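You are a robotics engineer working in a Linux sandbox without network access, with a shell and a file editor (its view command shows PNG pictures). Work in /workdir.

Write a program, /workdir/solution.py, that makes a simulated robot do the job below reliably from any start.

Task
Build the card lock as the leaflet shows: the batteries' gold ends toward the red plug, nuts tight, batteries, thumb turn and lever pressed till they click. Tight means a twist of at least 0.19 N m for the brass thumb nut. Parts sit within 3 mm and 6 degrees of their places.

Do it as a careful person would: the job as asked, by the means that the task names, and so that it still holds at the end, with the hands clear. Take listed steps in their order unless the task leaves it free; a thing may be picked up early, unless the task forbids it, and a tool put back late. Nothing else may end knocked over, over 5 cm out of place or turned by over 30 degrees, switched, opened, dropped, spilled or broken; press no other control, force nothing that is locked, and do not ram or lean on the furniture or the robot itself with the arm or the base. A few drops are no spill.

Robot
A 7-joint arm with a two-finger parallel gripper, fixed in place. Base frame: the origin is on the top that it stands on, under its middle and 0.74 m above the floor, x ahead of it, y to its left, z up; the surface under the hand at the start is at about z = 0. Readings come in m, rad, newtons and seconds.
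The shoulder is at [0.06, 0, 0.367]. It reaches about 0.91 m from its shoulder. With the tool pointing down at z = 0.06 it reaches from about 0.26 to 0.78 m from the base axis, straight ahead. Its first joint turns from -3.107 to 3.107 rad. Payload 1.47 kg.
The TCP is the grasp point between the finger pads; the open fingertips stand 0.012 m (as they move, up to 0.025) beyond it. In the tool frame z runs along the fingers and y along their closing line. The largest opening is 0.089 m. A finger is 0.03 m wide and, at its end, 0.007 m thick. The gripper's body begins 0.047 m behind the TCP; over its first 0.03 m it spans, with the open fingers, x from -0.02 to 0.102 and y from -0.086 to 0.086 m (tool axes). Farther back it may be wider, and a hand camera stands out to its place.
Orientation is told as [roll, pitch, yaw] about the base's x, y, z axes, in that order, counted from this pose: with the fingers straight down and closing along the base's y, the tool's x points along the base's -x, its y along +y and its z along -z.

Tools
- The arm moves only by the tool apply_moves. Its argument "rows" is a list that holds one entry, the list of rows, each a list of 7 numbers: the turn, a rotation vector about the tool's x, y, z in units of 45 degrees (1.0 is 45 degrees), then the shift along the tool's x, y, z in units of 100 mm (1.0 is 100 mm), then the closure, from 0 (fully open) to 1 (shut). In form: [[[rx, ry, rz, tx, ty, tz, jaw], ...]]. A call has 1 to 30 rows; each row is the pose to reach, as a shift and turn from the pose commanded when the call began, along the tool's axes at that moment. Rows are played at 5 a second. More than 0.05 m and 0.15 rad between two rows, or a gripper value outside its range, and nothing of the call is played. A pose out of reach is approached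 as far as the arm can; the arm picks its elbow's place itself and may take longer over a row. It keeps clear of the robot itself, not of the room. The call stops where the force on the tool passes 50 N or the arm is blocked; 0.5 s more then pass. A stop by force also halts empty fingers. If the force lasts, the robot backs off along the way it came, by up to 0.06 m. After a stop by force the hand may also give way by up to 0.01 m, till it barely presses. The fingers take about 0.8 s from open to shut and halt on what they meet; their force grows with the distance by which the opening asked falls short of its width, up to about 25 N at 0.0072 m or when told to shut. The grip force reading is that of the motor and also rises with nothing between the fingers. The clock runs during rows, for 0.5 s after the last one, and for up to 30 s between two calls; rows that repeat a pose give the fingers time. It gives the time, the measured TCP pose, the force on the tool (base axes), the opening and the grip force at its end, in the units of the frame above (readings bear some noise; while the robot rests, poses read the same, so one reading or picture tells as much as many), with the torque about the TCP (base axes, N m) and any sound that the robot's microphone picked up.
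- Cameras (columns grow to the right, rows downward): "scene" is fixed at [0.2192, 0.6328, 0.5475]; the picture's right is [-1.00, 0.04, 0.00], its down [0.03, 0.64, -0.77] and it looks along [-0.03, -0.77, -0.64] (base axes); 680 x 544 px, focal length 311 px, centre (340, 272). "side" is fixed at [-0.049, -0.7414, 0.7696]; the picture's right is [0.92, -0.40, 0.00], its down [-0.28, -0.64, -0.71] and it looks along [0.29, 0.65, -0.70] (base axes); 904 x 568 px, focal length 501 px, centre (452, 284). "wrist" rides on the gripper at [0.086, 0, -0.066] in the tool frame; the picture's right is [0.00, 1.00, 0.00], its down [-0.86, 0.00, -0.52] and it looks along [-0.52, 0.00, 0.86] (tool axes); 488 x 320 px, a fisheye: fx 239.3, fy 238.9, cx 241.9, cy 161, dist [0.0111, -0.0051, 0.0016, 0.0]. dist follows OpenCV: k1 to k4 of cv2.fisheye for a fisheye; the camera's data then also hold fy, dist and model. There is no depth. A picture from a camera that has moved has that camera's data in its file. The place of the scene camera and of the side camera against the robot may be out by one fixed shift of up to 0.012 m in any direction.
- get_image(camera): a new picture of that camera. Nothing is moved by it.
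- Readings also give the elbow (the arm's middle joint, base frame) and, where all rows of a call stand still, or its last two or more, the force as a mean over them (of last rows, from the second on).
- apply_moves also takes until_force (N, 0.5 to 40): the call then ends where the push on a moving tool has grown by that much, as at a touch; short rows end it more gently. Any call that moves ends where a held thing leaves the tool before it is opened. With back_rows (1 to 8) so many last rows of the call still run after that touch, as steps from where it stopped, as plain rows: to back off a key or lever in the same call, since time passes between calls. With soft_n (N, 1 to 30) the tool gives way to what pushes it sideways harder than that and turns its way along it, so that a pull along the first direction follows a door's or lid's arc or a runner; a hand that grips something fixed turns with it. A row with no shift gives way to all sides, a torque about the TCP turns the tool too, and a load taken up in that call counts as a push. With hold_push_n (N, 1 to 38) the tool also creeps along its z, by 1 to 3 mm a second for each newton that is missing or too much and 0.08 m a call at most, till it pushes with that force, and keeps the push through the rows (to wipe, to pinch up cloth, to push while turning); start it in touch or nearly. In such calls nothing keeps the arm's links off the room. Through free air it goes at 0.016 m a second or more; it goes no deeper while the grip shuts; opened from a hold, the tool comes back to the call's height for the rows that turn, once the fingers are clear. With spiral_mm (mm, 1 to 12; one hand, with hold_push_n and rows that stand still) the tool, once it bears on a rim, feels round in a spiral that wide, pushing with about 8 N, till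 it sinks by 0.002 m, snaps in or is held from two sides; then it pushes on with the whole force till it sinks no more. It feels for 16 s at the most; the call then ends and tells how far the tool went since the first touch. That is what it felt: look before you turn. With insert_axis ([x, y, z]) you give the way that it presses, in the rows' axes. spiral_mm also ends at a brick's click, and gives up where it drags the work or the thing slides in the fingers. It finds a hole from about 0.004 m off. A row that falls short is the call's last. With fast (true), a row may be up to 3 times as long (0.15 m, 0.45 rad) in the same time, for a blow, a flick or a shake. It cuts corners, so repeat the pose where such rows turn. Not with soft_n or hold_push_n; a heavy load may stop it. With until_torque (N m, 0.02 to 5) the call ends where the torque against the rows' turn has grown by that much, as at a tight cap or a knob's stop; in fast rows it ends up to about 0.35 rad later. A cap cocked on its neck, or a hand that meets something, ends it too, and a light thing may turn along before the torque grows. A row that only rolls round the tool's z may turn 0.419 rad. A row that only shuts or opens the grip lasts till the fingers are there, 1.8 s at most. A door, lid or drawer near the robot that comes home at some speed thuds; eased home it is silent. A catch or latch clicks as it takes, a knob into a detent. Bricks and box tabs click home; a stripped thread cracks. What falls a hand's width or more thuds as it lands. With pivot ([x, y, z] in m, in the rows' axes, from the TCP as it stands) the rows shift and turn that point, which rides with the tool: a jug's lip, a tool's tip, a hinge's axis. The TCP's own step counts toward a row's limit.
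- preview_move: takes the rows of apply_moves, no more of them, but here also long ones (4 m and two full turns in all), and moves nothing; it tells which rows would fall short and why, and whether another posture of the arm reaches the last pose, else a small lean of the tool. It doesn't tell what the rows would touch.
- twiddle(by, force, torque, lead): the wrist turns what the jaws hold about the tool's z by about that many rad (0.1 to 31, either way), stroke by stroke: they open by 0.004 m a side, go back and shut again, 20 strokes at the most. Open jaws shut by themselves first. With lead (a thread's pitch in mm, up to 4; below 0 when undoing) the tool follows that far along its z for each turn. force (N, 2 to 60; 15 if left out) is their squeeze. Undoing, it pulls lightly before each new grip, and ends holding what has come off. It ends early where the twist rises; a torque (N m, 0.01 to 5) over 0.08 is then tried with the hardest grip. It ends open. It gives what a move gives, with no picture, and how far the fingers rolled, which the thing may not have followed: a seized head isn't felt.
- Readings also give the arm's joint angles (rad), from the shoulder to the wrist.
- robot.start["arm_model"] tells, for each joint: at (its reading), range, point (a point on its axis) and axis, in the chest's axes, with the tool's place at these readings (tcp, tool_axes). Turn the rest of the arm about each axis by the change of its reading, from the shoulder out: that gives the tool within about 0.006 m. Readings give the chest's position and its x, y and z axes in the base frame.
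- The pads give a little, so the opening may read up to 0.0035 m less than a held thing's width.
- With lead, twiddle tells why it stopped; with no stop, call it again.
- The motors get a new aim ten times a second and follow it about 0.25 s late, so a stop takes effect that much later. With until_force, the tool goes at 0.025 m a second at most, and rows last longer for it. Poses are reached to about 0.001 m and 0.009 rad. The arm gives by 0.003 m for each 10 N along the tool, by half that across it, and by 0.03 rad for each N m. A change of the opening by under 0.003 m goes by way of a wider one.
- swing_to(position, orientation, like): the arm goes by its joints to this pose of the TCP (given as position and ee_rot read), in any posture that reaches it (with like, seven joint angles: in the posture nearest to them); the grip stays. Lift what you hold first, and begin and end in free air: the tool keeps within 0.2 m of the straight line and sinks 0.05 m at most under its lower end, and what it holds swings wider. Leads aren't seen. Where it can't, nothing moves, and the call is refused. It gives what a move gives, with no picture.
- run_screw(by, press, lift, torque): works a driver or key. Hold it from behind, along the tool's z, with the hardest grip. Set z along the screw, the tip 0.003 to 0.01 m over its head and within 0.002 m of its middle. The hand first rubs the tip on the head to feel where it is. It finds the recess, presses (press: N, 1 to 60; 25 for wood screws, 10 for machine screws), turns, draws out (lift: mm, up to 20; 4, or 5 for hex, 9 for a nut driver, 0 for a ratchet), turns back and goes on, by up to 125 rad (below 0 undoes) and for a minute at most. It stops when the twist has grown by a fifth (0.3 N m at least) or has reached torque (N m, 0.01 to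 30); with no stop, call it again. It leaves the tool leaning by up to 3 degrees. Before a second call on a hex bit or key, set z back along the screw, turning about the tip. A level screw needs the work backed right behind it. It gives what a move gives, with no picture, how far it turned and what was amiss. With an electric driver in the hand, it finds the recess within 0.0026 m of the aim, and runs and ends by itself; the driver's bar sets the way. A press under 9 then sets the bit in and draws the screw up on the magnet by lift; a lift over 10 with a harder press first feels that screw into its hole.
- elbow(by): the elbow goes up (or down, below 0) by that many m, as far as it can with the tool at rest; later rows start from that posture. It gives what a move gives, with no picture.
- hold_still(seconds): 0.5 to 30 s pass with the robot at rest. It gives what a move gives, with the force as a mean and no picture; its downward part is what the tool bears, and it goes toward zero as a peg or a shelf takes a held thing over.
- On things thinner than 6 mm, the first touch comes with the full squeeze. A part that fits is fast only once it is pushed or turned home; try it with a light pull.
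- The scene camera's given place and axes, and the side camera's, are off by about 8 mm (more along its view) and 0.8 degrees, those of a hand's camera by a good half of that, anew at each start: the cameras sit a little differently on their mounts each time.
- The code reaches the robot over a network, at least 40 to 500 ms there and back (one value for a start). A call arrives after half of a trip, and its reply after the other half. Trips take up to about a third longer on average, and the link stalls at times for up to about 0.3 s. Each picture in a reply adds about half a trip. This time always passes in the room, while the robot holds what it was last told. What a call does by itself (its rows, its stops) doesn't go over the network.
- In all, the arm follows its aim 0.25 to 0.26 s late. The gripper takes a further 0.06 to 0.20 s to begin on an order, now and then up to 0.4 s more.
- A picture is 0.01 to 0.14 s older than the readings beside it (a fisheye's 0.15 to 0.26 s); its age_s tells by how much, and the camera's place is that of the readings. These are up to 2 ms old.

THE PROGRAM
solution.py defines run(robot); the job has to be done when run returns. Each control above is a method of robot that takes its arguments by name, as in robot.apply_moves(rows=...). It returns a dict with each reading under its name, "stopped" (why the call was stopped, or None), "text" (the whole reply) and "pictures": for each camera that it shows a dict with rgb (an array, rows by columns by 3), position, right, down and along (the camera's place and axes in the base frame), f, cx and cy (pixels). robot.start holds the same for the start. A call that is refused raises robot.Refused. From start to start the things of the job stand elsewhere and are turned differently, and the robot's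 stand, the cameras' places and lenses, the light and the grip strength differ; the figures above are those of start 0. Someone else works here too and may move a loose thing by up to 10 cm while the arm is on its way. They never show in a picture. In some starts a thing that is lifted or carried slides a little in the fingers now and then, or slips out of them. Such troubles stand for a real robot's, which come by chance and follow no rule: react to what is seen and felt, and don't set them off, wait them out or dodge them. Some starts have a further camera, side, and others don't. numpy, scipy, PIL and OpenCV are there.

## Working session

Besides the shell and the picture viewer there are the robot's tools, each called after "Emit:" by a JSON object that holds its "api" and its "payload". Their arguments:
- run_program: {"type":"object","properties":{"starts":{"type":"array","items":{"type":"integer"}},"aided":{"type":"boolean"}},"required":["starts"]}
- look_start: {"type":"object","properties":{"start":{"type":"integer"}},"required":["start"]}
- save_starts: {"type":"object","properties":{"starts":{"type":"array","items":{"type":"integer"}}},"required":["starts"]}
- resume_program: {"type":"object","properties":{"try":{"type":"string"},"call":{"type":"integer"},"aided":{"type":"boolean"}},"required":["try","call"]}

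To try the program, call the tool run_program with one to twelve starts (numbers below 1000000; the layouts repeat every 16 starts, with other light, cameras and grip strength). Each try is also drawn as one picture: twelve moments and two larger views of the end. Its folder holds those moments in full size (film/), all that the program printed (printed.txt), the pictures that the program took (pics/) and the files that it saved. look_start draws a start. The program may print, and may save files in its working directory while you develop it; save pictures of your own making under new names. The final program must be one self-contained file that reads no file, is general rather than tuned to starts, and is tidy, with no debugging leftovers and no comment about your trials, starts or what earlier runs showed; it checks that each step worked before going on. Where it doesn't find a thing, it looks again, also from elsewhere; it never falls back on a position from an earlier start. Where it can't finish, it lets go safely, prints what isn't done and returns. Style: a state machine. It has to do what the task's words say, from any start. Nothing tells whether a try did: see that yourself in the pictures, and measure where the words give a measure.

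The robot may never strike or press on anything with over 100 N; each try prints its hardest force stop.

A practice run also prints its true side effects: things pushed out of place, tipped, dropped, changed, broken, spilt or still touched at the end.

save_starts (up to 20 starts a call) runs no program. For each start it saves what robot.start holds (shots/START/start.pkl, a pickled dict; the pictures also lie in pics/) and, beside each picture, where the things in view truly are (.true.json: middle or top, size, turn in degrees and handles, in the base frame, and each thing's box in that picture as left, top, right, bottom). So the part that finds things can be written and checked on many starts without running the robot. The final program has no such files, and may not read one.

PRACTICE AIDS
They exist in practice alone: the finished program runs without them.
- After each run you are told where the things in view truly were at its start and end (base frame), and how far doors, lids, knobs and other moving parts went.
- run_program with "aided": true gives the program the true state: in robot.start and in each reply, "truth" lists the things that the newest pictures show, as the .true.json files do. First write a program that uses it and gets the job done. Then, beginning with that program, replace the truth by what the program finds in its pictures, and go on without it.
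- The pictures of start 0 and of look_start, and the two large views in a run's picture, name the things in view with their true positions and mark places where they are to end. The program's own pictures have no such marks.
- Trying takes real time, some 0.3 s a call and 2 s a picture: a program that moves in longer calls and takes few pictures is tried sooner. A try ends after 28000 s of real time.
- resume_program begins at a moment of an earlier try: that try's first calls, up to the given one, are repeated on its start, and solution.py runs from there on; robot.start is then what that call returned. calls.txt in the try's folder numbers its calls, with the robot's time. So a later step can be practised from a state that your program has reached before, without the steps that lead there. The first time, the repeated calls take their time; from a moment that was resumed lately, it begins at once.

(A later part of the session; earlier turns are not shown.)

```bash
cd /workdir/dev; cat p5_job.py
```

```text
# ---------------------------------------------------------------- the job

HOVER = 0.014
NUT_TORQUE = 0.28
MOST_SETBACKS, MOST_STATES = 10, 250  # for one step
LOW_THINGS = box(0, 0, 4000, 4000, -100, 25)  # what may lie on the table unseen
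TAPS = [(radius * np.cos(angle), radius * np.sin(angle), 0) for radius, count in ((0, 1), (0.0012, 6), (0.0024, 11))
        for angle in np.arange(count) * 2 * PI / count]


class Job:
    """The state machine. Each state is a method that returns the next one; a Setback leads to `recover`."""

    def __init__(self, robot):
        self.arm, self.camera, self.scene = Arm(robot), Camera(robot.start), Scene()
        self.rng, self.todo, self.flaws = np.random.default_rng(0), list(STEPS), []
        self.shunned, self.entry = [], None  # postures that didn't work, and the one last gone to
        self.unseen = self.focus = None  # the spots of the table that are still to be looked at, and where to begin
        self.views = []  # the first views of the room
        self.before, self.datum = [], None  # postures with their views of the lock after the last step; the lock in them
        self.has_overview = False
        self.begin_step()

    def begin_step(self):
        self.source = self.part = self.grasp = self.after_take = None  # what is fetched, and how
        self.held = self.target = self.above = None  # the part's pose in the hand, its seat and the posture over that
        self.trim = np.zeros(3)  # how far the hand's idea of the seat is out
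        self.is_astray, self.stray, self.clues, self.evidence = False, None, [], []  # the search for a part that is lost
        self.states = self.setbacks = self.sweeps = self.hunts = self.tries = self.regrips = 0

    def run(self):
        state = self.find_lock
        while state:
            self.states += 1
            if state != self.finish and (self.states > MOST_STATES or self.setbacks > MOST_SETBACKS):
                state = self.finish
            try:
                state = state()
            except (Setback, self.arm.robot.Refused) as setback:
                print("Setback:", setback)
                self.setbacks += 1
                self.shunned += [self.entry] * (isinstance(setback, OutOfReach) and self.entry is not None)
                state = None if state == self.finish else self.recover
        undone = self.flaws + [f"{step.kind.name} not fitted" for step in self.todo]
        print("Not done: " + ", ".join(undone) if undone else "The lock is built.")

    @property
    def step(self):
        return self.todo[0]

    # ------------------------------------------------------------ getting about and looking

    def space(self):
        balls = hand_balls(self.arm.width)
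        if self.held is not None:
            balls = np.vstack([balls, part_balls(self.part.kind, inverse(self.held))])
        return Space(balls, self.scene.obstacles() + [LOW_THINGS], self.shunned)

    def travel(self, goal):
        """Goes to the posture, in pieces short enough to leave the robot no choice of way; tells whether it got there."""
        self.entry = goal
        for _ in range(4):
            way = self.space().route(self.arm.q, goal)
            if way is None:
                break
            pieces = [q for a, b in zip([self.arm.q] + way, way)
                      for q in np.linspace(a, b, int(abs(b - a)[:6].max() / 1.2) + 2)[1:]]
            refused = next((q for q in pieces if not self.arm.swing(q)), None)
            if refused is None:
                return True
            self.shunned.append(refused)
        self.shunned.append(goal)
        return False

    def view(self):
        return View(self.camera, self.arm.picture(), self.arm.at, self.arm.width)

    def look_at(self, point, distance, yaws=None, leans=(0.3, 0.1, 0.5, -0.1, -0.4, 0.8)):
        """A view with the point near its middle, or None if there is no such place for the hand."""
        space, best = self.space(), (np.inf, None)
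        screens = [solid for solid in self.scene.covers() if solid.distance(point) > 0.015]
        ahead = carry(self.camera.mount, np.array([0, -0.13, 0.99]) * distance)
        yaws = azimuth_of(point) + PI + np.arange(-3, 5) * PI / 4 if yaws is None else yaws
        for (rank, lean), yaw in itertools.product(enumerate(leans), yaws):
            T = flat(0, 0, 0, yaw) @ pose(turn=(0, lean, 0)) @ FINGERS_DOWN
            T = shifted(T, point - T[:3, :3] @ ahead)
            if (0.2 * rank < best[0] and clearance(balls_at(T, space.balls), space.solids) > 0.02
                    and not hidden(point[None], (T @ self.camera.mount)[:3, 3], screens, -0.008)[0]):
                q, cost = space.posture(T, self.arm.q, 0.1, 0.025)
                best = (cost + 0.2 * rank, q) if cost + 0.2 * rank < best[0] else best
        return self.view() if best[1] is not None and self.travel(best[1]) else None

    def look_further(self):
        """A view of the part of the table that is next to be looked at, or None when nothing is left."""
        self.arm.open_to(WIDEST)
        while True:
            spots = self.unseen[np.array([self.scene.on_table(spot) for spot in self.unseen], bool)]
            if not len(spots):
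                return None
            point = spots[((norm(spots[:, None] - spots) < 0.15) @ np.exp(-norm(spots - self.focus) / 0.2)).argmax()]
            self.unseen = self.unseen[norm(self.unseen - point) > 0.05]
            view = self.look_at(point, 0.32)
            if view:
                return view

    def look_at_lock(self):
        """Views of the lock from the same places as before: rows of the posture, the new view and the earlier one."""
        self.arm.open_to(WIDEST)
        rows = sorted(self.before, key=lambda row: norm(row[0] - self.arm.q))
        return [(q, self.view(), earlier) for q, earlier in rows if self.travel(q)]

    def tick_off(self, view):
        spots = self.unseen
        self.unseen = spots[~(view.shows(view.project(spots)) & ~hidden(spots, view.eye, self.scene.covers(), 0.003)
                              & (norm(spots - view.eye) < min(0.48, 1.45 * view.eye[2])))]

    def observe(self, view):
        self.scene.observe(view)
        self.tick_off(view)

    def suspect(self, point, radius):
        """Something has changed round this point, so it has to be looked at again."""
        spots = spots_in_reach()
        self.focus = point * [1, 1, 0]
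        self.unseen = np.unique(np.vstack([self.unseen, spots[norm(spots - self.focus) < radius]]), axis=0)

    # ------------------------------------------------------------ states: getting to know the room

    def find_lock(self):
        arm, scene = self.arm, self.scene
        arm.open_to(WIDEST)
        arm.rise(max(0, 0.32 - arm.aim[2, 3]), step=0.04, rest=0)
        self.views = []
        for azimuth, radius in ((-0.6, 0.3), (0.6, 0.3), (0, 0.3), (-1.3, 0.35), (1.3, 0.35), (-0.5, 0.45), (0.5, 0.45)):
            point = carry(flat(*SHOULDER[:2], 0, azimuth), (radius, 0, 0)) + self.rng.normal(0, 0.02 * bool(self.setbacks), 3)
            view = self.look_at(point, 0.42, [azimuth + PI], [0.2])
            self.views += [view] * (view is not None)
            if len(self.views) > 1:
                self.camera.table_tone = table_tone(self.views)
                for view in self.views:
                    scene.map_table(view)
                    scene.find_base(view)
                if scene.base:
                    scene.find_leaflet(self.views)
                    return self.calibrate
        raise Setback("the lock base wasn't found")

    def calibrate(self):
        """Looks at the base from several sides, and fits its pose and the camera's place on the hand together."""
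        scene, near, given = self.scene, [], self.camera.mount
        for x, yaw in ((0.1, 0), (0.1, PI / 2), (0.1, PI), (-0.1, PI), (-0.1, PI / 2), (-0.1, 0)):
            yaws = yaw_of(scene.facing) + yaw + np.array([0, 0.4, -0.4])
            view = self.look_at(carry(scene.facing, (x, 0, 0.047)), 0.19, yaws, [0, 0.2, -0.2])
            near += [view] * (view is not None)
        self.views += near
        fit = fit_base_and_mount(scene.base.T, near, self.views)
        if fit.match < 0.78:
            scene.base, self.camera.mount = None, given
            raise Setback("the lock base doesn't match its pictures")
        scene.base.T, scene.table = fit.T, scene.table[:0]
        scene.find_leaflet(self.views)
        self.unseen, self.focus = spots_in_reach(), fit.T[:3, 3]
        for view in self.views:
            scene.map_table(view)
        for view in self.views:
            self.observe(view)
        return self.record

    def record(self):
        """Takes the first views of the lock against which each step is checked."""
        scene = self.scene
        yaws = yaw_of(scene.facing) + np.array([-2, -1.57, -1.14, 1.14, 1.57, 2])
        for x, leans in ((-0.09, [0.4, 0.2]), (0.0, [-0.1, 0.8, 0.1]), (0.09, [0.4, 0.2]))[len(self.before):]:
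            view = self.look_at(carry(scene.facing, (x, 0, 0.05)), 0.24, yaws, leans)
            self.before += [(self.arm.q, view)] * (view is not None)
        if len(self.before) < 2:
            raise Setback("the lock can't be viewed")
        self.datum = refine(BASE.looks, scene.base.T, [view for _, view in self.before], ON_SEAT, (3, 2, 1.5, 1.5)).T
        return self.survey

    def survey(self):
        """Looks closely at what is in doubt, and where it hasn't looked yet, until the parts needed are known."""
        scene = self.scene
        needed = [source_kind(step) for step in self.todo[:1 if self.has_overview else None]]
        missing = [kind for kind in needed if sum(thing.is_sure for thing in scene.of_kind(kind)) < needed.count(kind)]
        if not missing:
            self.has_overview, self.sweeps = True, 0
            return self.choose
        doubtful = [thing for kind in missing for thing in scene.of_kind(kind) if not thing.is_sure and thing.visits < 2]
        if doubtful:
            doubtful[0].visits, doubtful[0].grade = doubtful[0].visits + 1, min(doubtful[0].grade, 2.0)
            self.arm.open_to(WIDEST)
            view = self.look_at(doubtful[0].T[:3, 3] + 0.01 * UP, 0.27 - 0.04 * doubtful[0].visits)
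        else:
            view = self.look_further()
        if view:
            self.observe(view)
        return self.survey if view or doubtful else self.start_afresh

    def start_afresh(self):
        """The table has been looked over in vain: forgets what may be mistaken, and looks once more."""
        if self.has_overview:
            self.sweeps += 1
            self.scene.things = [thing for thing in self.scene.things if thing.is_sure and (thing.kind.radius > 0.05 or self.sweeps != 2)]
            self.suspect(self.focus, 2.0)
        self.has_overview = True
        return self.survey if self.sweeps < 3 else self.begin_hunt

    # ------------------------------------------------------------ states: fetching a part

    def part_at(self, thing):
        if thing is self.stray:
            return thing
        if thing.kind is BLOCK:
            return Thing(SPINDLE, thing.T @ flat(0, 0, 0.004))
        lifted = any(solid.distance(thing.T[:3, 3]) < 0 for tray in self.scene.of_kind(TRAY) for solid in tray.hull()[:1])
        return Thing(thing.kind, flat(*thing.T[:2, 3], 0.004 * lifted, yaw_of(thing.T)))

    def seat_for(self, hold, width):
        """The cheapest of the step's seats for a part held like this: its cost, its pose and the posture above it."""
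        step, solids, best = self.step, self.scene.obstacles(), (np.inf, None, None)
        for seat in seats_of(step, self.scene.base.T):
            T = seat @ hold
            lowest = shifted(T, UP * (0.011 if step.kind is BATTERY else step.rest))
            q, cost = way_in(lowest, shifted(T, UP * (step.rise + HOVER)), width + 0.006, solids, self.shunned,
                             None if self.held is None else self.arm.q)
            best = (cost, seat, q) if cost < best[0] else best
        return best

    def way_to(self, thing, grasp, near=None):
        T = self.part_at(thing).T @ grasp.hold
        solids = self.scene.obstacles(thing) + placed(BLOCK.hull[:1], thing.T) * (thing.kind is BLOCK)
        return way_in(T, backed_off(T), grasp.opening, solids, self.shunned, near)

    def exact_plans(self, thing):
        """The grasps with which the thing can be both taken and fitted."""
        for grasp in exact_grasps(self.step.kind) * bool(tilt_of(thing.T) < 0.01):
            if self.way_to(thing, grasp)[0] is not None:
                seat_cost, seat, above = self.seat_for(grasp.hold, grasp.width)
                if seat is not None:
                    entry, cost = self.way_to(thing, grasp, above)
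                    yield Plan(grasp.cost + cost + seat_cost - thing.trust, thing, grasp, entry)

    def rough_plans(self, thing):
        """The grasps with which the thing can at least be taken."""
        part, others = self.part_at(thing), self.scene.obstacles(thing)
        for grasp in pinches(part, self.rng):
            if clearance(balls_at(part.T @ grasp.hold, finger_balls(grasp.width)), others) > 0.0005:
                entry, cost = self.way_to(thing, grasp)
                if entry is not None:
                    yield Plan(grasp.cost + cost, thing, grasp, entry)

    def choose(self):
        """Picks the part and the grasp for the next step, and goes there."""
        scene = self.scene
        things = [self.stray] if self.stray else [thing for thing in scene.of_kind(source_kind(self.step)) if thing.is_sure]
        for plans_for, self.after_take in ((self.exact_plans, self.bring), (self.rough_plans, self.set_down)):
            plans = [plan for thing in things for plan in itertools.islice(plans_for(thing), 60) if plan.entry is not None]
            if plans:
                _, self.source, self.grasp, entry = min(plans, key=lambda plan: plan.cost)
                self.arm.open_to(self.grasp.opening)
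                if not self.travel(entry):
                    raise Setback(f"no way to the {self.step.kind.name}")
                return self.approach
        for thing in scene.things:
            if any(norm((thing.T - other.T)[:2, 3]) < 0.15 for other in things):
                thing.grade = thing.visits = 0
        raise Setback(f"no grasp for the {self.step.kind.name}")

    def measure_source(self):
        """Looks at the part to be taken once more; tells whether it still lies about where the grasp was planned."""
        kind, planned, grade = self.source.kind, self.part_at(self.source).T, self.source.grade
        self.source.grade = 0
        self.observe(self.view())
        self.source.grade = self.source.grade or grade
        for thing in self.scene.of_kind(kind):
            if is_near(kind, thing.T, planned):
                self.source, thing.T = thing, nearest_twin(kind, thing.T, planned)
                return True
        self.suspect(planned[:3, 3], 0.13)
< truncated lines 283-309 >
...width - self.grasp.width < slack:
            raise Setback(f"the fingers closed to {arm.width / MM:.0f} mm on the {part.kind.name}")
        self.held = centred(part.kind, held, self.grasp)

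    def take(self):
        arm = self.arm
        self.grip(0.003 if self.after_take == self.bring else 0.004 + 0.25 * self.grasp.width)
        self.scene.things = [thing for thing in self.scene.things if thing is not self.source or thing.kind is BLOCK]
        self.focus, self.is_astray, self.stray = self.part.T[:3, 3], True, None
        self.tries = self.hunts = 0
        arm.must_move(shifted(backed_off(arm.aim, 0.016), UP * 0.004), step=0.005, rest=0)
        arm.must_move(backed_off(arm.aim, BACK_OFF - 0.02))
        return self.after_take

    def free_places(self):
        """Poses for the held part on open table in easy reach, the near ones first."""
        kind, scene, spots = self.part.kind, self.scene, spots_in_reach()
        reach = norm((spots - SHOULDER)[:, :2])
        spots = spots[(reach > 0.27) & (reach < 0.6)]
        unknown = norm(spots[:, None] - self.unseen).min(1, initial=1) < 0.03
        outline, solids = part_balls(kind, np.eye(4)), scene.obstacles() + STAND
        for spot in spots[np.argsort(norm(spots - self.arm.at[:3, 3]) + 0.1 * self.rng.random(len(spots)) + unknown)]:
            for yaw in self.rng.permutation(8) * PI / 4:
                T = flat(*spot[:2], 0, yaw) @ self.grasp.landing
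                if scene.on_table(spot, kind.radius + 0.07) and clearance(balls_at(T, outline), solids) > 0.045:
                    yield T

    def set_down(self):
        """Puts the part on a free place, as upright as it can, where it can be taken properly."""
        arm, solids, ways = self.arm, self.scene.obstacles(), []
        for place in itertools.islice(self.free_places(), 400):
            T = place @ self.grasp.hold
            entry, cost = way_in(T, shifted(T, UP * 0.045), self.grasp.opening, solids, self.shunned, arm.q)
            ways += [(cost, entry, T)] * (entry is not None)
            if len(ways) > 20:
                break
        _, entry, T = min(ways, key=lambda way: way[0], default=(0, None, None))
        if entry is None or not self.travel(entry):
            raise Setback(f"no way to put the {self.part.kind.name} down")
        if arm.move(shifted(T, UP * 0.005), 0.005, until_force=4.0):
            arm.push(arm.corrected(shifted(T, -UP * 0.001)), 3.0)
        self.focus = carry(arm.at @ self.held, self.part.kind.middle)
        self.let_go(self.grasp.opening)
        self.suspect(self.focus, 0.2)
        self.clues, self.evidence = [self.focus], []
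        return self.hunt

    def let_go(self, width):
        self.arm.open_to(max(self.arm.width, width))
        self.held = None
        self.arm.rise(0.01, step=0.005, rest=0)
        self.arm.rise(0.04)

    # ------------------------------------------------------------ states: fitting a part

    def bring(self):
        _, self.target, self.above = self.seat_for(inverse(self.held), self.grasp.width)
        if self.above is None:
            raise Setback(f"the {self.step.kind.name} can't be fitted as it is held")
        return self.align if self.travel(self.above) else self.bring

    def align(self):
        """Measures how the part lies in the fingers; small differences are left to the sense of touch."""
        kind, view = self.part.kind, self.view()
        if self.arm.width < self.grasp.width - 0.005:
            raise Setback(f"the {kind.name} is no longer in the fingers")
        is_large = kind in (HOLDER, COVER)
        slack = (0.002 * is_large, 0.0003, 0.003, 0, 0.04 * is_large, 0.1 * (kind is CAM))
        fit = refine(placed(kind.looks, self.held), view.tool, [view], slack, (8, 6, 4, 3, 2, 1.5))
        change = np.r_[(inverse(view.tool) @ fit.T)[:3, 3], turn_of(inverse(view.tool) @ fit.T)]
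        change *= (abs(change) > np.maximum(3 * fit.spread, (0.0012, 1, 0.001, 1, 0.05, 0.01))) * (fit.match > 0.5)
        self.held = pose(change[:3], change[3:]) @ self.held
        return self.lower

    def height_left(self):
        return (self.arm.at @ self.held)[2, 3] - self.target[2, 3] - self.step.rest

    def lower(self):
        arm, T = self.arm, self.target @ inverse(self.held)
        for above in (0.006, 0.002):
            if not arm.move(arm.corrected(shifted(T, UP * (self.step.rise + above))), 0.003, until_force=5.0):
                break
        return self.insert

    def insert(self):
        """Pushes the part lightly onto its seat; if it stands on a rim, taps round for the hole."""
        arm, step = self.arm, self.step
        for count, tap in enumerate(TAPS):
            T = shifted(self.target @ inverse(self.held), np.array(tap) * (1 + 0.4 * self.tries) + self.trim)
            if count:
                height = UP * (self.height_left() + step.rest + 0.002)
                arm.rise(0.002, rest=0)
                arm.move(arm.corrected(shifted(T, height)), 0.002, until_force=4.0)
            arm.push(arm.corrected(shifted(T, UP * (step.rest - 0.003))), 4.5)
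            if self.height_left() < 0.0035:
                return self.tighten if step.fastening == "thread" else self.centre if step.leeway else self.release
        self.tries += 1
        arm.must_move(shifted(self.target @ inverse(self.held), UP * (step.rise + HOVER)), step=0.005)
        if self.tries > 1:
            raise Setback(f"the {step.kind.name} doesn't go on")
        return self.align

    def centre(self):
        """Holds a part that has play just clear of its seat, and brings it to the middle by the arm's readings."""
        arm, pin = self.arm, pin_of(self.step)
        wanted = shifted(self.target, self.trim + UP * (self.height_left() + 0.001))
        T = wanted @ inverse(self.held)
        for count in range(14):
            arm.must_move(T)
            miss = carry(wanted, pin) - carry(arm.at @ self.held, pin)
            if norm(miss[:2]) < 0.0002 + 0.00002 * count or norm(arm.force[:2]) > 5:
                break
            T = shifted(T, 0.6 * miss * (1, 1, 0))
        return self.release

    def tighten(self):
        """Screws the nut down in bouts; each begins with the fingertips well clear of the cover."""
        arm = self.arm
        for _ in range(5):
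            if arm.screw(NUT_TORQUE):
                return self.release
            arm.rise(self.target[2, 3] + 0.0075 + fingertip(self.grasp.width) - arm.aim[2, 3], step=0.002)
        self.let_go(self.grasp.opening)
        raise Setback("the nut doesn't get tight")

    def release(self):
        arm = self.arm
        if self.step.fastening == "push":
            arm.push(shifted(arm.aim, -UP * 0.012), 18.0, 0.001)
        self.part.T = arm.at @ self.held if self.step.leeway else self.target
        self.let_go(self.grasp.width + 0.008)
        return self.press if self.step.fastening == "press" else self.verify

    def press(self):
        """Presses the part home with the shut fingertips."""
        arm, kind = self.arm, self.step.kind
        T = self.target @ flat(0, 0, kind.height + fingertip(0), yaw_of(self.grasp.hold @ FINGERS_DOWN)) @ FINGERS_DOWN
        arm.open_to(0)
        for _ in range(2):
            if not arm.has_clicked:
                arm.must_move(shifted(T, UP * 0.025))
                arm.push(arm.corrected(shifted(T, -UP * 0.012)), 3.0)
                arm.push(shifted(arm.aim, -UP * 0.018), 30.0, 0.001)
        arm.must_move(shifted(T, UP * 0.045))
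        return self.verify

    def measure_seat(self, rows):
        """How surely the views show the part on its seat, and how far off it lies there."""
        step, scene = self.step, self.scene
        seat, is_cover = self.datum @ step.seat, step.kind is COVER
        fit = refine(step.kind.looks[:2] if is_cover else step.kind.looks, seat, [view for _, view, _ in rows],
                     np.add(ON_SEAT, (0, 0, 0.001 * (not is_cover), 0, 0, 0)), (4, 3, 2, 1.5, 1.5),
                     placed(BASE.looks[4:], self.datum) * bool(step.seat[2, 3] < 0.07))
        evidence = [Evidence(step.kind, view, scene, earlier) for _, view, earlier in rows]
        guess = Locator(step.kind, seat[:3, 3], evidence, scene.hulls(), self.rng).weigh(fit.T, fit)
        return guess.certainty, carry(fit.T, pin_of(step)) - carry(seat, pin_of(step))

    def verify(self):
        """Looks at the lock: the part has to be on its seat, centred if it has play, and to have clicked if it should."""
        step, rows = self.step, self.look_at_lock()
        if len(rows) < 2:
            raise Setback("the lock can't be viewed")
        certainty, miss = self.measure_seat(rows)
        if certainty < 0.56 or abs(miss).max() > 0.0035:
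            raise Setback(f"the {step.kind.name} isn't on its seat")
        flaw = ("off centre" if step.leeway and norm(miss[:2]) > step.leeway + 0.00004 * self.regrips else
                "not clicked" if step.fastening in ("press", "push") and not self.arm.has_clicked else None)
        if flaw and self.regrips < (7 if step.leeway else 3):
            believed = carry(self.part.T, pin_of(step)) - carry(self.target, pin_of(step))
            self.trim = (believed - miss).clip(-0.003, 0.003) * (1, 1, 0) * bool(step.leeway)
            return self.regrip
        self.flaws += [f"{step.kind.name} {flaw}"] * bool(flaw)
        self.before = [(q, view) for q, view, _ in rows]
        self.scene.fitted.append(Thing(step.kind, self.target))
        self.todo.pop(0)
        self.begin_step()
        return self.survey if self.todo else self.finish

    def regrip(self):
        """Takes hold of the part again where it lies on its seat."""
        self.regrips += 1
        self.arm.open_to(self.grasp.width + 0.008)
        if not self.travel(self.above):
            raise Setback(f"no way to the {self.step.kind.name}")
        if self.step.fastening == "press":
            return self.press
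        T = self.part.T @ self.grasp.hold
        self.arm.must_move(self.arm.corrected(backed_off(T, 0.025)), step=0.008, until_force=6.0)
        self.reach(T)
        self.grip()
        return self.insert

    # ------------------------------------------------------------ states: finding a part that is lost

    def note_clues(self, evidence):
        """Keeps the patches in a view that could be the part."""
        size = self.step.kind.shell.areas.sum() / 4
        for area, middle, _ in sorted(evidence.clues(), key=lambda clue: abs(np.log(clue[0] / size))):
            if (0.1 < area / size < 5 and self.scene.on_table(middle, 0.005)
                    and all(norm((middle - clue)[:2]) > 0.025 for clue in self.clues)):
                self.clues.append(middle)

    def begin_hunt(self):
        """Looks for what has changed on and round the lock."""
        self.is_astray, self.stray, self.clues = True, None, []
        self.evidence = [Evidence(self.step.kind, view, self.scene, earlier) for _, view, earlier in self.look_at_lock()]
        for evidence in self.evidence:
            self.note_clues(evidence)
        if self.above is not None and not self.clues:
            self.clues.append(carry(self.target, self.step.kind.middle))
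        return self.hunt

    def hunt(self):
        """Follows up the clues, and looks for more: first where the part was lost, then on the whole table."""
        if self.clues:
            return self.inspect
        view = self.look_further()
        if view:
            self.tick_off(view)
            self.note_clues(Evidence(self.step.kind, view, self.scene))
            return self.hunt
        self.hunts += 1
        if self.hunts > 1:
            self.scene.things = [thing for thing in self.scene.things if thing.trust >= SURE and thing.kind is not self.step.kind]
        self.suspect(self.focus, 2.0)
        return self.begin_hunt if self.hunts < 3 else self.finish

    def inspect(self):
        """Looks at a clue closely from three sides, and makes out whether it is the part and how that lies."""
        scene, kind, point = self.scene, self.step.kind, self.clues.pop(0)
        self.arm.open_to(WIDEST)
        views = [self.look_at(point, 0.175 + 0.5 * kind.radius, yaw + np.array([0, 0.5, -0.5]), [0.1, 0.3, -0.15, 0.55])
                 for yaw in azimuth_of(point) + PI + np.array([-2.1, 0, 2.1])]
        evidence = [Evidence(kind, view, scene) for view in filter(None, views)]
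        evidence += self.evidence * bool(scene.base.hull()[0].distance(point) < 0.05)
        if len(evidence) < 2:
            return self.hunt
        seats = [shifted(self.target, UP * height) for height in {0, self.step.rest}] if self.above is not None else []
        guess = Locator(kind, point, evidence, scene.hulls(), self.rng).best(seats)
        if guess.certainty < 0.52:
            return self.hunt
        T = flat(*guess.T[:3, 3], yaw_of(guess.T)) if tilt_of(guess.T) < 0.07 else guess.T
        if seats and tilt_of(T) < 0.01 and is_near(kind, T, self.target) and T[2, 3] < self.target[2, 3] + self.step.rise + 0.003:
            self.part.T = flat(*T[:3, 3], yaw_of(self.target))
            return self.regrip
        if tilt_of(T) < 0.01 and T[2, 3] < 0.002 and kind is not SPINDLE:
            self.is_astray, found = False, Thing(kind, flat(*T[:2, 3], 0, yaw_of(T)), 3.0, SURE + 0.2)
            found.area = kind.shell.areas.sum() / 4
            scene.things = [thing for thing in scene.things if not overlap(thing, found)] + [found]
        else:
            self.stray = Thing(kind, T)
        return self.choose

    # ------------------------------------------------------------ states: setbacks and the end

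    def is_holding(self):
        return self.held is not None and self.arm.jaw == 1 and abs(self.arm.width / self.grasp.width - 1) < 0.4

    def recover(self):
        """Gets clear. A part that is still held is put down; one that was lost is looked for."""
        arm = self.arm
        if self.datum is None:
            return self.find_lock if self.unseen is None else self.record
        if self.is_holding():
            return self.set_down
        place = arm.at[:3, 3] if self.held is None else (arm.at[:3, 3] + self.focus) / 2
        self.suspect(place, 0.15 + norm(place - arm.at[:3, 3]))
        self.held, self.focus = None, arm.at[:3, 3] * (1, 1, 0)
        if self.source in self.scene.things:
            self.source.grade = self.source.visits = 0
        arm.open_to(max(arm.width + 0.006, self.grasp.opening if self.grasp else 0))
        if arm.at[2, 3] < 0.16:
            arm.move(backed_off(arm.aim, 0.05), step=0.008, until_force=10.0)
        return self.begin_hunt if self.is_astray else self.survey

    def finish(self):
        """Lets go of what is held, on the table, and lifts the hand clear."""
        if self.is_holding():
            self.set_down()
        self.arm.open_to(self.arm.width + 0.006)
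        self.arm.move(backed_off(self.arm.aim, 0.04), until_force=10.0)


def run(robot):
    Job(robot).run()
```

```bash
cd /workdir/dev; sed -n 280,312p p5_job.py; cat p4_arm.py; cat p3_plan.py
```

```text
                self.source, thing.T = thing, nearest_twin(kind, thing.T, planned)
                return True
        self.suspect(planned[:3, 3], 0.13)
        return False

    def approach(self):
        """Measures the part from close by, twice on the way down, and follows it if it has moved a little."""
        arm = self.arm
        for distance in (0.025, 0.004):
            if self.source is not self.stray and not self.measure_source():
                arm.must_move(backed_off(self.part_at(self.source).T @ self.grasp.hold), rest=0)
                return self.survey
            self.part = self.part_at(self.source)
            T = self.part.T @ self.grasp.hold
            if distance > 0.01:
                arm.must_move(backed_off(T, distance + 0.02), rest=0)
                arm.must_move(backed_off(T, distance), step=0.01, until_force=6.0)
        self.reach(T)
        return self.take

    def reach(self, T):
        """The last of the way to a grasp."""
        self.arm.must_move(self.arm.corrected(backed_off(T, 0.004)), step=0.004, until_force=6.0)
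        self.arm.move(self.arm.corrected(T), step=0.002, until_force=4.0)

    def grip(self, slack=0.003):
        arm, part = self.arm, self.part
        held, arm.has_clicked = inverse(arm.at) @ part.T, False
        arm.open_to(0)
        if arm.width < 0.003 or not -0.0015 - slack < arm.width - self.grasp.width < slack:
            raise Setback(f"the fingers closed to {arm.width / MM:.0f} mm on the {part.kind.name}")
        self.held = centred(part.kind, held, self.grasp)



# ---------------------------------------------------------------- driving the arm

class Setback(Exception):
    """A move or a check didn't work out."""


class OutOfReach(Setback):
    """The arm couldn't follow a straight move from its present posture."""


class Arm:
    """The robot's controls in terms of poses. `aim` is the pose commanded, `at` the pose measured."""

    def __init__(self, robot):
        self.robot, self.jaw, self.has_clicked = robot, 0.0, False
        self.note(robot.start)
        self.aim = self.at.copy()

    def note(self, reply):
        self.at, self.q = tool_pose(reply), np.array(reply["joint angles"])
        self.width, self.force = reply["grip_width"], np.array(reply["ft_force"])
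        self.stopped = reply["stopped"] or ""
        self.fell_short = any("out of reach" in name for name in reply)
        for sound in re.findall("snap|click|pop", str(reply.get("heard"))):
            self.has_clicked = sound != "pop"

    def call(self, control, **arguments):
        self.note(getattr(self.robot, control)(**arguments))
        if self.stopped or self.fell_short:
            self.aim = self.at.copy()
        if "left the tool" in self.stopped:
            raise Setback("the part slipped out of the fingers")
        if self.fell_short:
            raise OutOfReach("a pose was out of reach")

    def move(self, T, step=0.015, rest=1, **options):
        """Goes straight to the pose; tells whether it got there without a stop."""
        way = inverse(self.aim) @ T
        turn, shift = turn_of(way), way[:3, 3]
        count = max(1, int(np.ceil(max(norm(shift) / step, norm(turn) / 0.1))))
        done = min(count, 30 - rest)
        rows = [[*(turn * k / count / (PI / 4)).tolist(), *(shift * k / count / 0.1).tolist(), self.jaw]
                for k in range(1, done + 1)]
        self.call("apply_moves", rows=[rows + rows[-1:] * rest], **options)
        if self.stopped:
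            return False
        self.aim = self.aim @ pose(shift * done / count, turn * done / count)
        return done == count or self.move(T, step, rest, **options)

    def must_move(self, T, **options):
        if not self.move(T, **options):
            raise Setback(f"the hand was stopped: {self.stopped}")

    def rise(self, height, **options):
        self.must_move(shifted(self.aim, UP * height), **options)

    def push(self, T, force, step=0.0015):
        """Goes toward the pose until the push has grown to this force, and then stops leaning."""
        if self.move(T, step, until_force=force) and norm((self.aim - self.at)[:3, 3]) > 0.002:
            self.move(self.at)

    def corrected(self, T, gain=0.8):
        """The pose to command for T, given how far the hand now lies off its aim."""
        off = inverse(self.at) @ self.aim
        return T @ pose(gain * off[:3, 3].clip(-0.003, 0.003), gain * turn_of(off).clip(-0.02, 0.02))

    def swing(self, q):
        """Goes to a posture close by; tells whether the robot agreed to."""
        T = links(q[None])[3][0]
        try:
            self.call("swing_to", position=T[:3, 3].tolist(), orientation=angles_of(T).tolist(), like=q.tolist())
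        except self.robot.Refused:
            return False
        if self.stopped:
            raise Setback(f"the arm was stopped: {self.stopped}")
        self.aim = T
        return True

    def open_to(self, width):
        jaw = float(np.clip(1 - width / WIDEST, 0, 1))
        if jaw != self.jaw:
            self.jaw = jaw
            self.move(self.aim)

    def screw(self, torque):
        """Turns what is between the fingers for a while; tells whether the twist has reached the torque."""
        self.call("twiddle", by=31.0, force=15.0, torque=torque, lead=1.0)
        self.aim, self.jaw = self.at.copy(), 1 - self.width / WIDEST
        return "torque asked for" in self.stopped

    def picture(self):
        self.call("hold_still", seconds=0.5)
        return self.robot.get_image(camera="wrist")["pictures"]["wrist"]["rgb"]


# ---------------------------------------------------------------- choosing a grasp

BACK_OFF = 0.06
TABLE_TOP = box(0, 0, 4000, 4000, -100, 0)
# hold is the tool's pose in the part's frame; landing is the part's pose over the origin if it is put down on the table.
Grasp = namedtuple("Grasp", "hold width opening cost landing")
Plan = namedtuple("Plan", "cost thing grasp entry")  # entry is the posture from which the hand goes in


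def exact_grasps(kind):
    """The upright grasps, with which a part can be fitted."""
    return sorted((Grasp(flat(grip.x * MM, grip.y * MM, grip.tips * MM + fingertip(grip.width * MM), grip.yaw + flip) @ FINGERS_DOWN,
                         grip.width * MM, (grip.width + 2 * grip.gap) * MM, grip.cost, np.eye(4))
                   for grip in kind.grips for flip in (0, PI)), key=lambda grasp: grasp.cost)


def pinch(kind, T, pick, rng):
    """A random grasp with one pad on the picked point of the part's shell; None if it wouldn't hold or has no room."""
    down, spot = -T[2, :3], kind.shell.points[pick]
    skew, lean = rng.uniform(-0.7, 0.7) * (rng.random() < 0.25), rng.uniform(-1.15, 1.15) * rng.choice((0.4, 1))
    y = carry(pose(turn=skew * down), kind.shell.normals[pick]) * rng.choice((-1, 1))
    x = unit(np.cross(y, down))
    frame = pose(spot)
    frame[:3, :3] = np.c_[x, y, np.cross(x, y)] @ about(1, lean)
    frame = frame @ flat(rng.uniform(-0.014, 0.014), 0, rng.uniform(0.002, 0.016))
    lowest = carry(T @ frame, [(-0.016, 0, 0), (0.016, 0, 0)])[:, 2].min()
    frame = frame @ flat(0, 0, min(0, (lowest - 1.6 * MM) / -(T @ frame)[2, 2]))

    points = carry(inverse(frame), kind.shell.points)
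    inset = np.minimum(0.016 - abs(points[:, 0]), -points[:, 2])
    between = np.flatnonzero((inset > -0.5 * MM) & (points[:, 2] > -0.04))
    if not len(between):
        return None
    between = between[points[between, 1].argsort()]
    between = min(np.split(between, np.flatnonzero(np.diff(points[between, 1]) > 0.012) + 1), key=lambda run: abs(points[run, 1]).min())
    low, high = points[between[[0, -1]], 1]
    contacts = [between[abs(points[between, 1] - side) < 0.3 * MM] for side in (low, high)]
    first, last = (np.array([end(points[contact][:, ::2], 0) for contact in contacts]) for end in (np.min, np.max))
    width, bite = high - low, min(inset[contact].max() for contact in contacts)
    slant = norm((first.max(0) - last.min(0)).clip(0)) / (width + 1e-9)
    gap = rng.choice((0.003, 0.006))
    if bite < 2 * MM or slant > 0.5 or not 0.005 < width < WIDEST - 2 * gap:
        return None

    frame = frame @ flat(0, (low + high) / 2)
    hold, reach = frame @ flat(0, 0, -fingertip(width)), width / 2 + gap + 0.007
    if (carry(T @ frame, CUBE * (0.016, reach, 0))[:, 2].min() < 1.5 * MM
            or clearance(balls_at(hold, hand_balls(width + 2 * gap)), kind.hull) < 0.002):
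        return None
    lever = norm(carry(inverse(frame), kind.middle)[::2] - (first.max(0) + last.min(0)) / 2)
    cost, landing = best_landing(kind, hold, width + 2 * gap, width)
    cost += 0.004 / bite + 30 * lever + 3 * slant + 1.5 * abs(skew) + 0.4 * tilt_of(T @ hold @ FINGERS_DOWN) + 0.001 / gap
    return Grasp(hold, width, width + 2 * gap, cost, landing) if np.isfinite(cost) else None


def best_landing(kind, hold, opening, width):
    """How to put down a part held like this so that it ends as upright as can be: the cost and the part's pose.
    The hand leans only so far, so the part may have to topple or to fall the last of the way."""
    wanted = kind.rests @ hold[:3, :3]
    leans = np.c_[np.arctan2(wanted[:, 0], wanted[:, 2]), np.arcsin(wanted[:, 1].clip(-1, 1))]
    leans = (leans[:, None] * np.linspace(1, 0.6, 6)[:, None]).reshape(-1, 2)
    own = np.c_[np.sin(leans[:, 0]) * np.cos(leans[:, 1]), np.sin(leans[:, 1]), np.cos(leans).prod(1)]
    is_usable = own[:, 2] > 0.42
    if not is_usable.any():
        return np.inf, None
    own, wanted = own[is_usable], np.repeat(kind.rests, 6, 0)[is_usable]
    downs = own @ hold[:3, :3].T
    ends = kind.falls_to(downs + 0.08 * unit((downs - wanted).round(3)))
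    balls = np.vstack([finger_balls(width), finger_balls(opening), BODY_BALLS + (0, 0, 0, 0.007)])
    hover = ((own @ balls[:, :3].T + balls[:, 3]).max(1) + 2 * MM
             - (own @ carry(inverse(hold), kind.shell.points[::3]).T).max(1)).clip(0)
    upset = np.arccos((-ends @ np.array(kind.rolls)[:, :3, 2].T).max(1).clip(-1, 1))
    costs = 2.5 * upset + 3 * norm(ends - downs) + 150 * hover + 0.5 * (1 - own[:, 2]) + np.where(hover > 0.009, np.inf, 0)
    return costs.min(), shifted(kind.standing(downs[costs.argmin()]), UP * hover[costs.argmin()])


def pinches(part, rng):
    """Grasps that are good enough to bring a part to a better place and to right it, the best first."""
    shell = part.kind.shell
    odds = shell.areas * (abs(shell.normals @ part.T[2, :3]) < 0.55)
    found = [pinch(part.kind, part.T, pick, rng) for pick in rng.choice(len(odds), 12000, p=odds / odds.sum())]
    return sorted(filter(None, found), key=lambda grasp: grasp.cost)


def part_balls(kind, hold):
    """A held part as balls, in the tool's frame."""
    rows = []
    for solid in placed(kind.hull, inverse(hold)):
        size = max(solid.half.min(), 0.004)
        ticks = [np.linspace(-1, 1, int(np.ceil(half / size - 1.01)) + 1) * max(half - size, 0) for half in solid.half]
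        rows += [(*centre, size * 1.15) for centre in carry(solid.T, list(itertools.product(*ticks)))]
    return np.array(rows)


def backed_off(T, distance=BACK_OFF):
    return T @ flat(0, 0, -distance)


def way_in(T, entry, width, solids, shunned, near=None):
    """The posture at `entry` from which a straight move reaches T, and its cost; None if that way isn't clear."""
    balls = hand_balls(width)
    stack = np.array([shifted(T, (entry[:3, 3] - T[:3, 3]) * share) for share in (0, 0.15, 0.4, 0.7, 1)])
    own = clearance(balls_at(stack, balls), STAND).min()
    if own < 0.004:
        return None, np.inf
    fingers = clearance(balls_at(stack, balls[:-len(BODY_BALLS)]), solids).min()
    body = clearance(balls_at(stack, BODY_BALLS), solids + [TABLE_TOP]).min()
    if fingers < 0.0005 or body < 0.006:
        return None, np.inf
    space, tried = Space(balls, solids + [TABLE_TOP], shunned), []
    while len(tried) < 4:
        q, cost = space.posture(T, near, 0.15, unlike=tried)
        if q is None:
            break
        first, _ = space.posture(entry, q, margin=0.008)
        if first is not None and abs(first - q)[[1, 3, 4, 5]].max() < 0.8:
            return first, cost + 200 * max(0, 0.004 - fingers) + 30 * max(0, 0.02 - body) + 100 * max(0, 0.015 - own)
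        tried.append(q)
    return None, np.inf


def source_kind(step):
    return BLOCK if step.kind is SPINDLE else step.kind


def pin_of(step):
    """The point of a part that has to be centred, in its own frame."""
    return (TAIL_PIN - step.seat[:3, 3]) * bool(step.leeway)


def seats_of(step, lock):
    return [lock @ step.seat @ flat(0, 0, 0, 2 * PI * k / step.kind.repeats) for k in range(step.kind.repeats)]


def nearest_twin(kind, T, near):
    """Of the poses that look just like T, the one closest to `near`."""
    period = 2 * PI / kind.repeats
    return T @ flat(0, 0, 0, wrap(yaw_of(T) - yaw_of(near), period) - (yaw_of(T) - yaw_of(near)))


def is_near(kind, T, near):
    """Whether a grasp planned for one pose will do for the other."""
    turn = wrap(yaw_of(nearest_twin(kind, T, near)) - yaw_of(near))
    return norm((T - near)[:2, 3]) < 0.005 and (kind.is_round or abs(turn) < 0.3)


def centred(kind, held, grasp):
    """A part's pose in the hand once the pads have pushed it to their middle and, if it has flats, squared it."""
    meant = inverse(grasp.hold)
    out = held.copy() if kind is CAM else pose(held[:3, 3], turn_of(meant))
    out[1, 3] = meant[1, 3]
    return out


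def azimuth_of(point):
    return np.arctan2(point[1] - SHOULDER[1], point[0] - SHOULDER[0])


def spots_in_reach():
    """A grid of the places on the table where a part could be fetched."""
    spots = level_grid(SHOULDER, 0.005, 0.025, 32).reshape(-1, 3)
    return spots[(norm(spots - SHOULDER) < 0.88) & (spots[:, 0] > -0.2) & (STAND[1].distance(spots) > 0.005)]
```

```bash
cd /workdir/dev; cat dbg.py; cat drops.py; cat build.sh; cat logw.py; cat resume.txt; cat tw.py
```

```text
import os as _os, io as _io
_log=open('log.txt','w')
def _say(*a): print(*a,file=_log,flush=True)
_STD={'stopped','text','time','position','ee_rot','ft_force','wrist_torque','grip_width','grip_force','joint angles','elbow',"joints allow a turn about the tool's z of",'chest position','chest axes','truth','pictures','mean force','stops so far'}
_NAMES={'square spindle':SPINDLE,'brass cam':CAM,'motor unit':MOTOR,'reader board':BOARD,'battery holder':HOLDER,'lock cover':COVER,'blue battery':BATTERY,'brass thumb nut':NUT,'thumb turn':THUMB_TURN,'lever handle':LEVER}
_G={k:v for k,v in globals().items() if isinstance(v,Kind) or (isinstance(v,type) and v.__module__==Job.__module__)}
_G.update({f'step{i}':s for i,s in enumerate(STEPS)})
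_IDS={id(v):k for k,v in _G.items()}
class _P(_pickle.Pickler):
    def persistent_id(s,o): return _IDS.get(id(o))
class _U(_pickle.Unpickler):
    def persistent_load(s,k): return _G[k]
def _snapshot(job,n,name):
    d={k:v for k,v in job.__dict__.items() if k not in('arm','camera','views','before','evidence') and not callable(v)}; d['before']=[(q,v and (v.rgb,v.tool)) for q,v in job.before] if name in('recover','survey','begin_hunt') else [(q,None) for q,_ in job.before]; d['_after']=getattr(job.after_take,'__name__',None)
    _os.makedirs('snap',exist_ok=True)
    with open(f'snap/{n}_{name}.pkl','wb') as f: _P(f).dump((d,job.camera.mount,job.camera.table_tone,job.arm.aim,job.arm.jaw))
def run(robot):
    robot=Logged(robot); first=None
    if robot.start['time']>0:
        src,n,first=open('/workdir/dev/resume.txt').read().split()
        start=_pickle.load(open(f'/workdir/runs/{src}/calls.pkl','rb'))[2]
        if 'pictures' not in start or not start['pictures']: start=_pickle.load(open(f'/workdir/runs/{src}/origin.pkl','rb'))
        _pickle.dump(start,open('origin.pkl','wb'))
        now=robot.start; robot.start=start; job=Job(robot)
        d,job.camera.mount,job.camera.table_tone,job.arm.aim,job.arm.jaw=_U(open(f'/workdir/runs/{src}/snap/{n}_{first}.pkl','rb')).load()
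        d['before']=[(q,v and View(job.camera,*v,WIDEST)) for q,v in d['before']]; job.__dict__.update(d); robot.n=int(n); job.arm.call('hold_still',seconds=0.5)
    else: job=Job(robot)
    note=job.arm.note; cur=['']; clock=[0]; t0=_time.time()
    def noted(reply):
        note(reply); a=job.arm; clock[0]=reply['time']
        if cur[0]=='align' and job.held is not None and reply.get('truth'):
            P=a.at@job.held; c=[t for t in reply['truth'] if _NAMES.get(t['name']) is job.part.kind]
            if c: t=min(c,key=lambda t:norm(P[:2,3]-t['centre'][:2])); _say('    inhand',(a.at[:3,:3].T@(np.r_[t['centre'][:2],t['foot_top_z'][0]]-carry(P,(0,0.0505*(job.part.kind is LEVER),0)))*1e3).round(1),'tilt',t['tilt'])
        extra={k:v for k,v in reply.items() if k not in _STD and not k.startswith('stopped in')}
        if cur[0] in _VERBOSE or a.stopped or extra:
            s=f'    #{robot.n} t{reply["time"]:.0f} z{a.at[2,3]*1e3:.1f} F{a.force.round()} w{a.width*1e3:.1f}'
            if job.target is not None and job.held is not None:
                D=inverse(job.target)@a.at@job.held; s+=f' d{(D[:3,3]*1e3).round(1)} r{(turn_of(D)*1e3).round()}'
            st=a.stopped or ''
            _say(s,'TOUCH' if 'by as much as was asked' in st else st[:150],extra or '')
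    job.arm.note=noted
    def wrap_state(name):
        f=getattr(job,name)
        def g(*a,**k):
            cur[0]=name; kind=job.todo[0].kind.name if job.todo else ''; robot.tag=(name,kind,len(job.todo))
            if clock[0]>_LIMIT+(robot.start['time'] if first else 0): print('TIME CAP'); return None
            _say(f'#{robot.n}',name,kind,f't{clock[0]:.0f} r{_time.time()-t0:.0f}'); _snapshot(job,robot.n,name)
            _pickle.dump(('state',{},dict(mount=job.camera.mount,tone=job.camera.table_tone,base=job.scene.base and job.scene.base.T,held=job.held,target=job.target,part=job.part and job.part.T,grasp=job.grasp and tuple(job.grasp),things=[(t.kind.name,t.T,t.grade,t.trust) for t in job.scene.things]),robot.tag,0),robot.f)
            try:
                if name in('approach','set_down') and job.after_take==job.set_down: _say('    pinch',f'w{job.grasp.width*1e3:.0f} cost {job.grasp.cost:.1f} lean',np.degrees([tilt_of(job.source.T@job.grasp.hold@FINGERS_DOWN),tilt_of(job.grasp.landing@job.grasp.hold@FINGERS_DOWN)]).round(),'lands',np.degrees(tilt_of(job.step.kind.righted(job.grasp.landing))).round())
                return (_HOOK(job,robot,name) if _HOOK else None) or f(*a,**k)
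            except Setback as e: _say('  SETBACK',e); raise
        g.__name__=name; setattr(job,name,g)
    for name in _STATES: wrap_state(name)
    ms=job.measure_seat
    def measured(rows):
        c,m=ms(rows); _say('    seat',f'{c:.2f}',job.datum[:3,:3].T@m*1e3,'click',job.arm.has_clicked)
        if job.step.kind in(NUT,THUMB_TURN):
            fit=refine(COVER.looks[:2],job.datum@flat(0,0,.047),[v for _,v,_ in rows],ON_SEAT,(3,2,1.5,1.5)); _say('    cover',(carry(inverse(job.datum)@fit.T,(.05,0,0))[:2]-(.05,0))*1e3)
        return c,m
    job.measure_seat=measured
    best,weigh=Locator.best,Locator.weigh
    def _weigh(L,*a): g=weigh(L,*a); L.__dict__.setdefault('log',[]).append(g); return g
    def _best(L,seats):
        g=best(L,seats); c=carry(g.T,L.kind.middle); B=inverse(job.scene.base.T); d=lambda g:f'[{np.degrees(tilt_of(g.T)):.0f}d v{g.votes*1e6:.0f} e{g.edges:.0f} c{g.certainty:.2f} d{g.doubt:.2f}]'
        tr=[t for t in robot.truth or [] if _NAMES.get(t['name']) is L.kind]; t=min(tr,key=lambda t:norm(L.point-t['centre']),default=None)
        other=max([h for h in L.log if abs(tilt_of(h.T)-tilt_of(g.T))>0.3],key=lambda h:h.votes/max(abs(g.votes),1e-6)+.8*h.edges/max(abs(g.edges),1)-h.doubt,default=None)
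        lo,hi=carry(g.T,L.kind.shell.points).min(0),carry(g.T,L.kind.shell.points).max(0)
        _say('    found',d(g),(carry(B,c)*1e3).round(),'n',len(L.evidence),'next',other and d(other),'TRUE' if t else '',t and (t['tilt'],((lo+hi)/2-t['centre']).round(4)*1e3))
        return g
    Locator.best,Locator.weigh=_best,_weigh
    if first: job.after_take=getattr(job,job._after or 'bring'); job.find_lock=getattr(job,first)
    if _os.path.exists('/workdir/dev/exp.py') and first: exec(open('/workdir/dev/exp.py').read(),{**globals(),**locals()}); return
    job.run()
_STATES='find_lock calibrate record survey start_afresh choose approach take set_down bring align lower insert centre tighten release press verify regrip begin_hunt hunt inspect recover finish'.split()
_LIMIT=2600
_VERBOSE=('insert','centre','release','press','tighten','regrip')
_HOOK=None

# dev only: takes each part in turn, lets it fall, and has the job recover it up to the point of carrying it to its seat
_LIMIT=1900
def _HOOK(job,robot,name,st={}):
    arm=job.arm
    if name=='survey' and job.has_overview and not st:
        st['rng']=rng=np.random.default_rng(int(abs(job.scene.base.T[0,3])*1e7)%100000); order=[STEPS[i] for i in (0,1,2,3,4,5,9,10,12,13)]
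        job.todo=[order[i] for i in rng.permutation(10)]; job.todo.sort(key=lambda s:s.kind is COVER); st['dropped']=False; job.begin_step()
    if name=='finish' and len(job.todo)>1:
        _say('  GAVE UP',job.step.kind.name); print('gave up',job.step.kind.name); job.todo.pop(0); job.begin_step(); job.held=None; st['dropped']=False; return job.survey
    if name=='bring' and st['dropped']:
        _say('  RECOVERED',job.step.kind.name); print('recovered',job.step.kind.name)
        job.set_down(); job.scene.things.append(Thing(job.step.kind,flat(*(job.focus-0)[:2],0,yaw_of(arm.at@inverse(job.grasp.hold)))@flat(*-job.step.kind.middle[:2]),3.0,1.6))
        job.todo.pop(0); job.begin_step(); st['dropped']=False
        if not job.todo: return job.finish
        job.before=[(q,v) for q,v,_ in job.look_at_lock()]
        return job.survey
    if name=='bring':
        rng=st['rng']; kind=job.step.kind
        for _ in range(200):
            over=rng.random()<0.4 and kind is not COVER
            p=carry(job.scene.base.T,(rng.uniform(-.17,.17),rng.uniform(-.05,.05),rng.uniform(.11,.14))) if over else carry(flat(.06,0,0,rng.uniform(-1.2,1.2)),(rng.uniform(.28,.55),0,rng.uniform(.07,.15)))
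            if not job.scene.on_table(p,0.2): continue
            T=flat(*p,rng.uniform(-PI,PI))@pose(turn=np.r_[rng.normal(0,0.45 if kind is not COVER else .1,2),0])@FINGERS_DOWN
            sp=job.space()
            if clearance(balls_at(T,sp.balls),sp.solids)<0.024 or tilt_of(T@FINGERS_DOWN)>1.0: continue
            q,cost=sp.posture(T,arm.q,0.3,0.03)
            if cost<2 and job.travel(q): break
        st['dropped']=True; _say('  DROP',kind.name,(carry(inverse(job.scene.base.T),arm.at[:3,3])*1e3).round(),np.degrees(tilt_of(arm.at@FINGERS_DOWN)).round())
        arm.open_to(job.grasp.width+0.012); job.focus=arm.at[:3,3]
        raise Setback('dropped on purpose')
cd /workdir/dev
cat p0_head.py p1_shapes.py p1_parts.py p3_kin.py p2_view.py p2_fit.py p2_find.py p2_scene.py p2_stray.py p3_plan.py p4_arm.py p5_job.py > /workdir/dev/final.py
if [ "$1" = final ]; then cp final.py ../solution.py; else cat final.py logw.py dbg.py $1 > ../solution.py; fi
python3 -c "import ast;ast.parse(open('/workdir/solution.py').read())"


import pickle as _pickle, time as _time
np.set_printoptions(precision=2,suppress=True,linewidth=200)
class Logged:
    """dev only: records every call"""
    def __init__(s,robot):
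        s._r=robot; s.start=robot.start; s.Refused=robot.Refused; s.tag=''; s.n=0
        s.f=open('calls.pkl','wb'); _pickle.dump(('start',{},dict(robot.start),'',0),s.f); s.truth=robot.start.get('truth')
    def __getattr__(s,name):
        fn=getattr(s._r,name)
        def call(**kw):
            t=_time.time()
            try: r=fn(**kw)
            except s._r.Refused as e:
                _pickle.dump((name,kw,str(e),s.tag,_time.time()-t),s.f); s.f.flush(); raise
            s.n+=1
            if r.get('truth') is not None and r.get('pictures'): s.truth=r['truth']
            _pickle.dump((name,kw,dict(r),s.tag,_time.time()-t),s.f); s.f.flush()
            return r
        return call
026_start70 612 insert
for f in ('p0_head','p1_shapes','p1_parts','p3_kin','p3_plan'): exec(open(f'/workdir/dev/{f}.py').read())
import pickle,time
np.set_printoptions(precision=2,suppress=True,linewidth=200)
NAMES={'square spindle':SPINDLE,'brass cam':CAM,'motor unit':MOTOR,'reader board':BOARD,'battery holder':HOLDER,'lock cover':COVER,'blue battery':BATTERY,'brass thumb nut':NUT,'thumb turn':THUMB_TURN,'lever handle':LEVER,'leaflet':LEAFLET}
OFF={LEVER:flat(0,-0.0505),LEAFLET:flat(0,-0.0965)}
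U=pickle.load(open('/workdir/dev/layouts.pkl','rb'))
def layout(i):
    B=U[i][-1][1]; th=[Thing(NAMES[n],B@T@OFF.get(NAMES[n],np.eye(4))) for n,T in U[i][:-1]]
    if not any(t.kind is LEAFLET for t in th): th.append(Thing(LEAFLET,B@flat(0.02,0.2)))
    th+=[Thing(BASE,B),Thing(BLOCK,B@flat(0.26,-0.04))]
    return B,th
```

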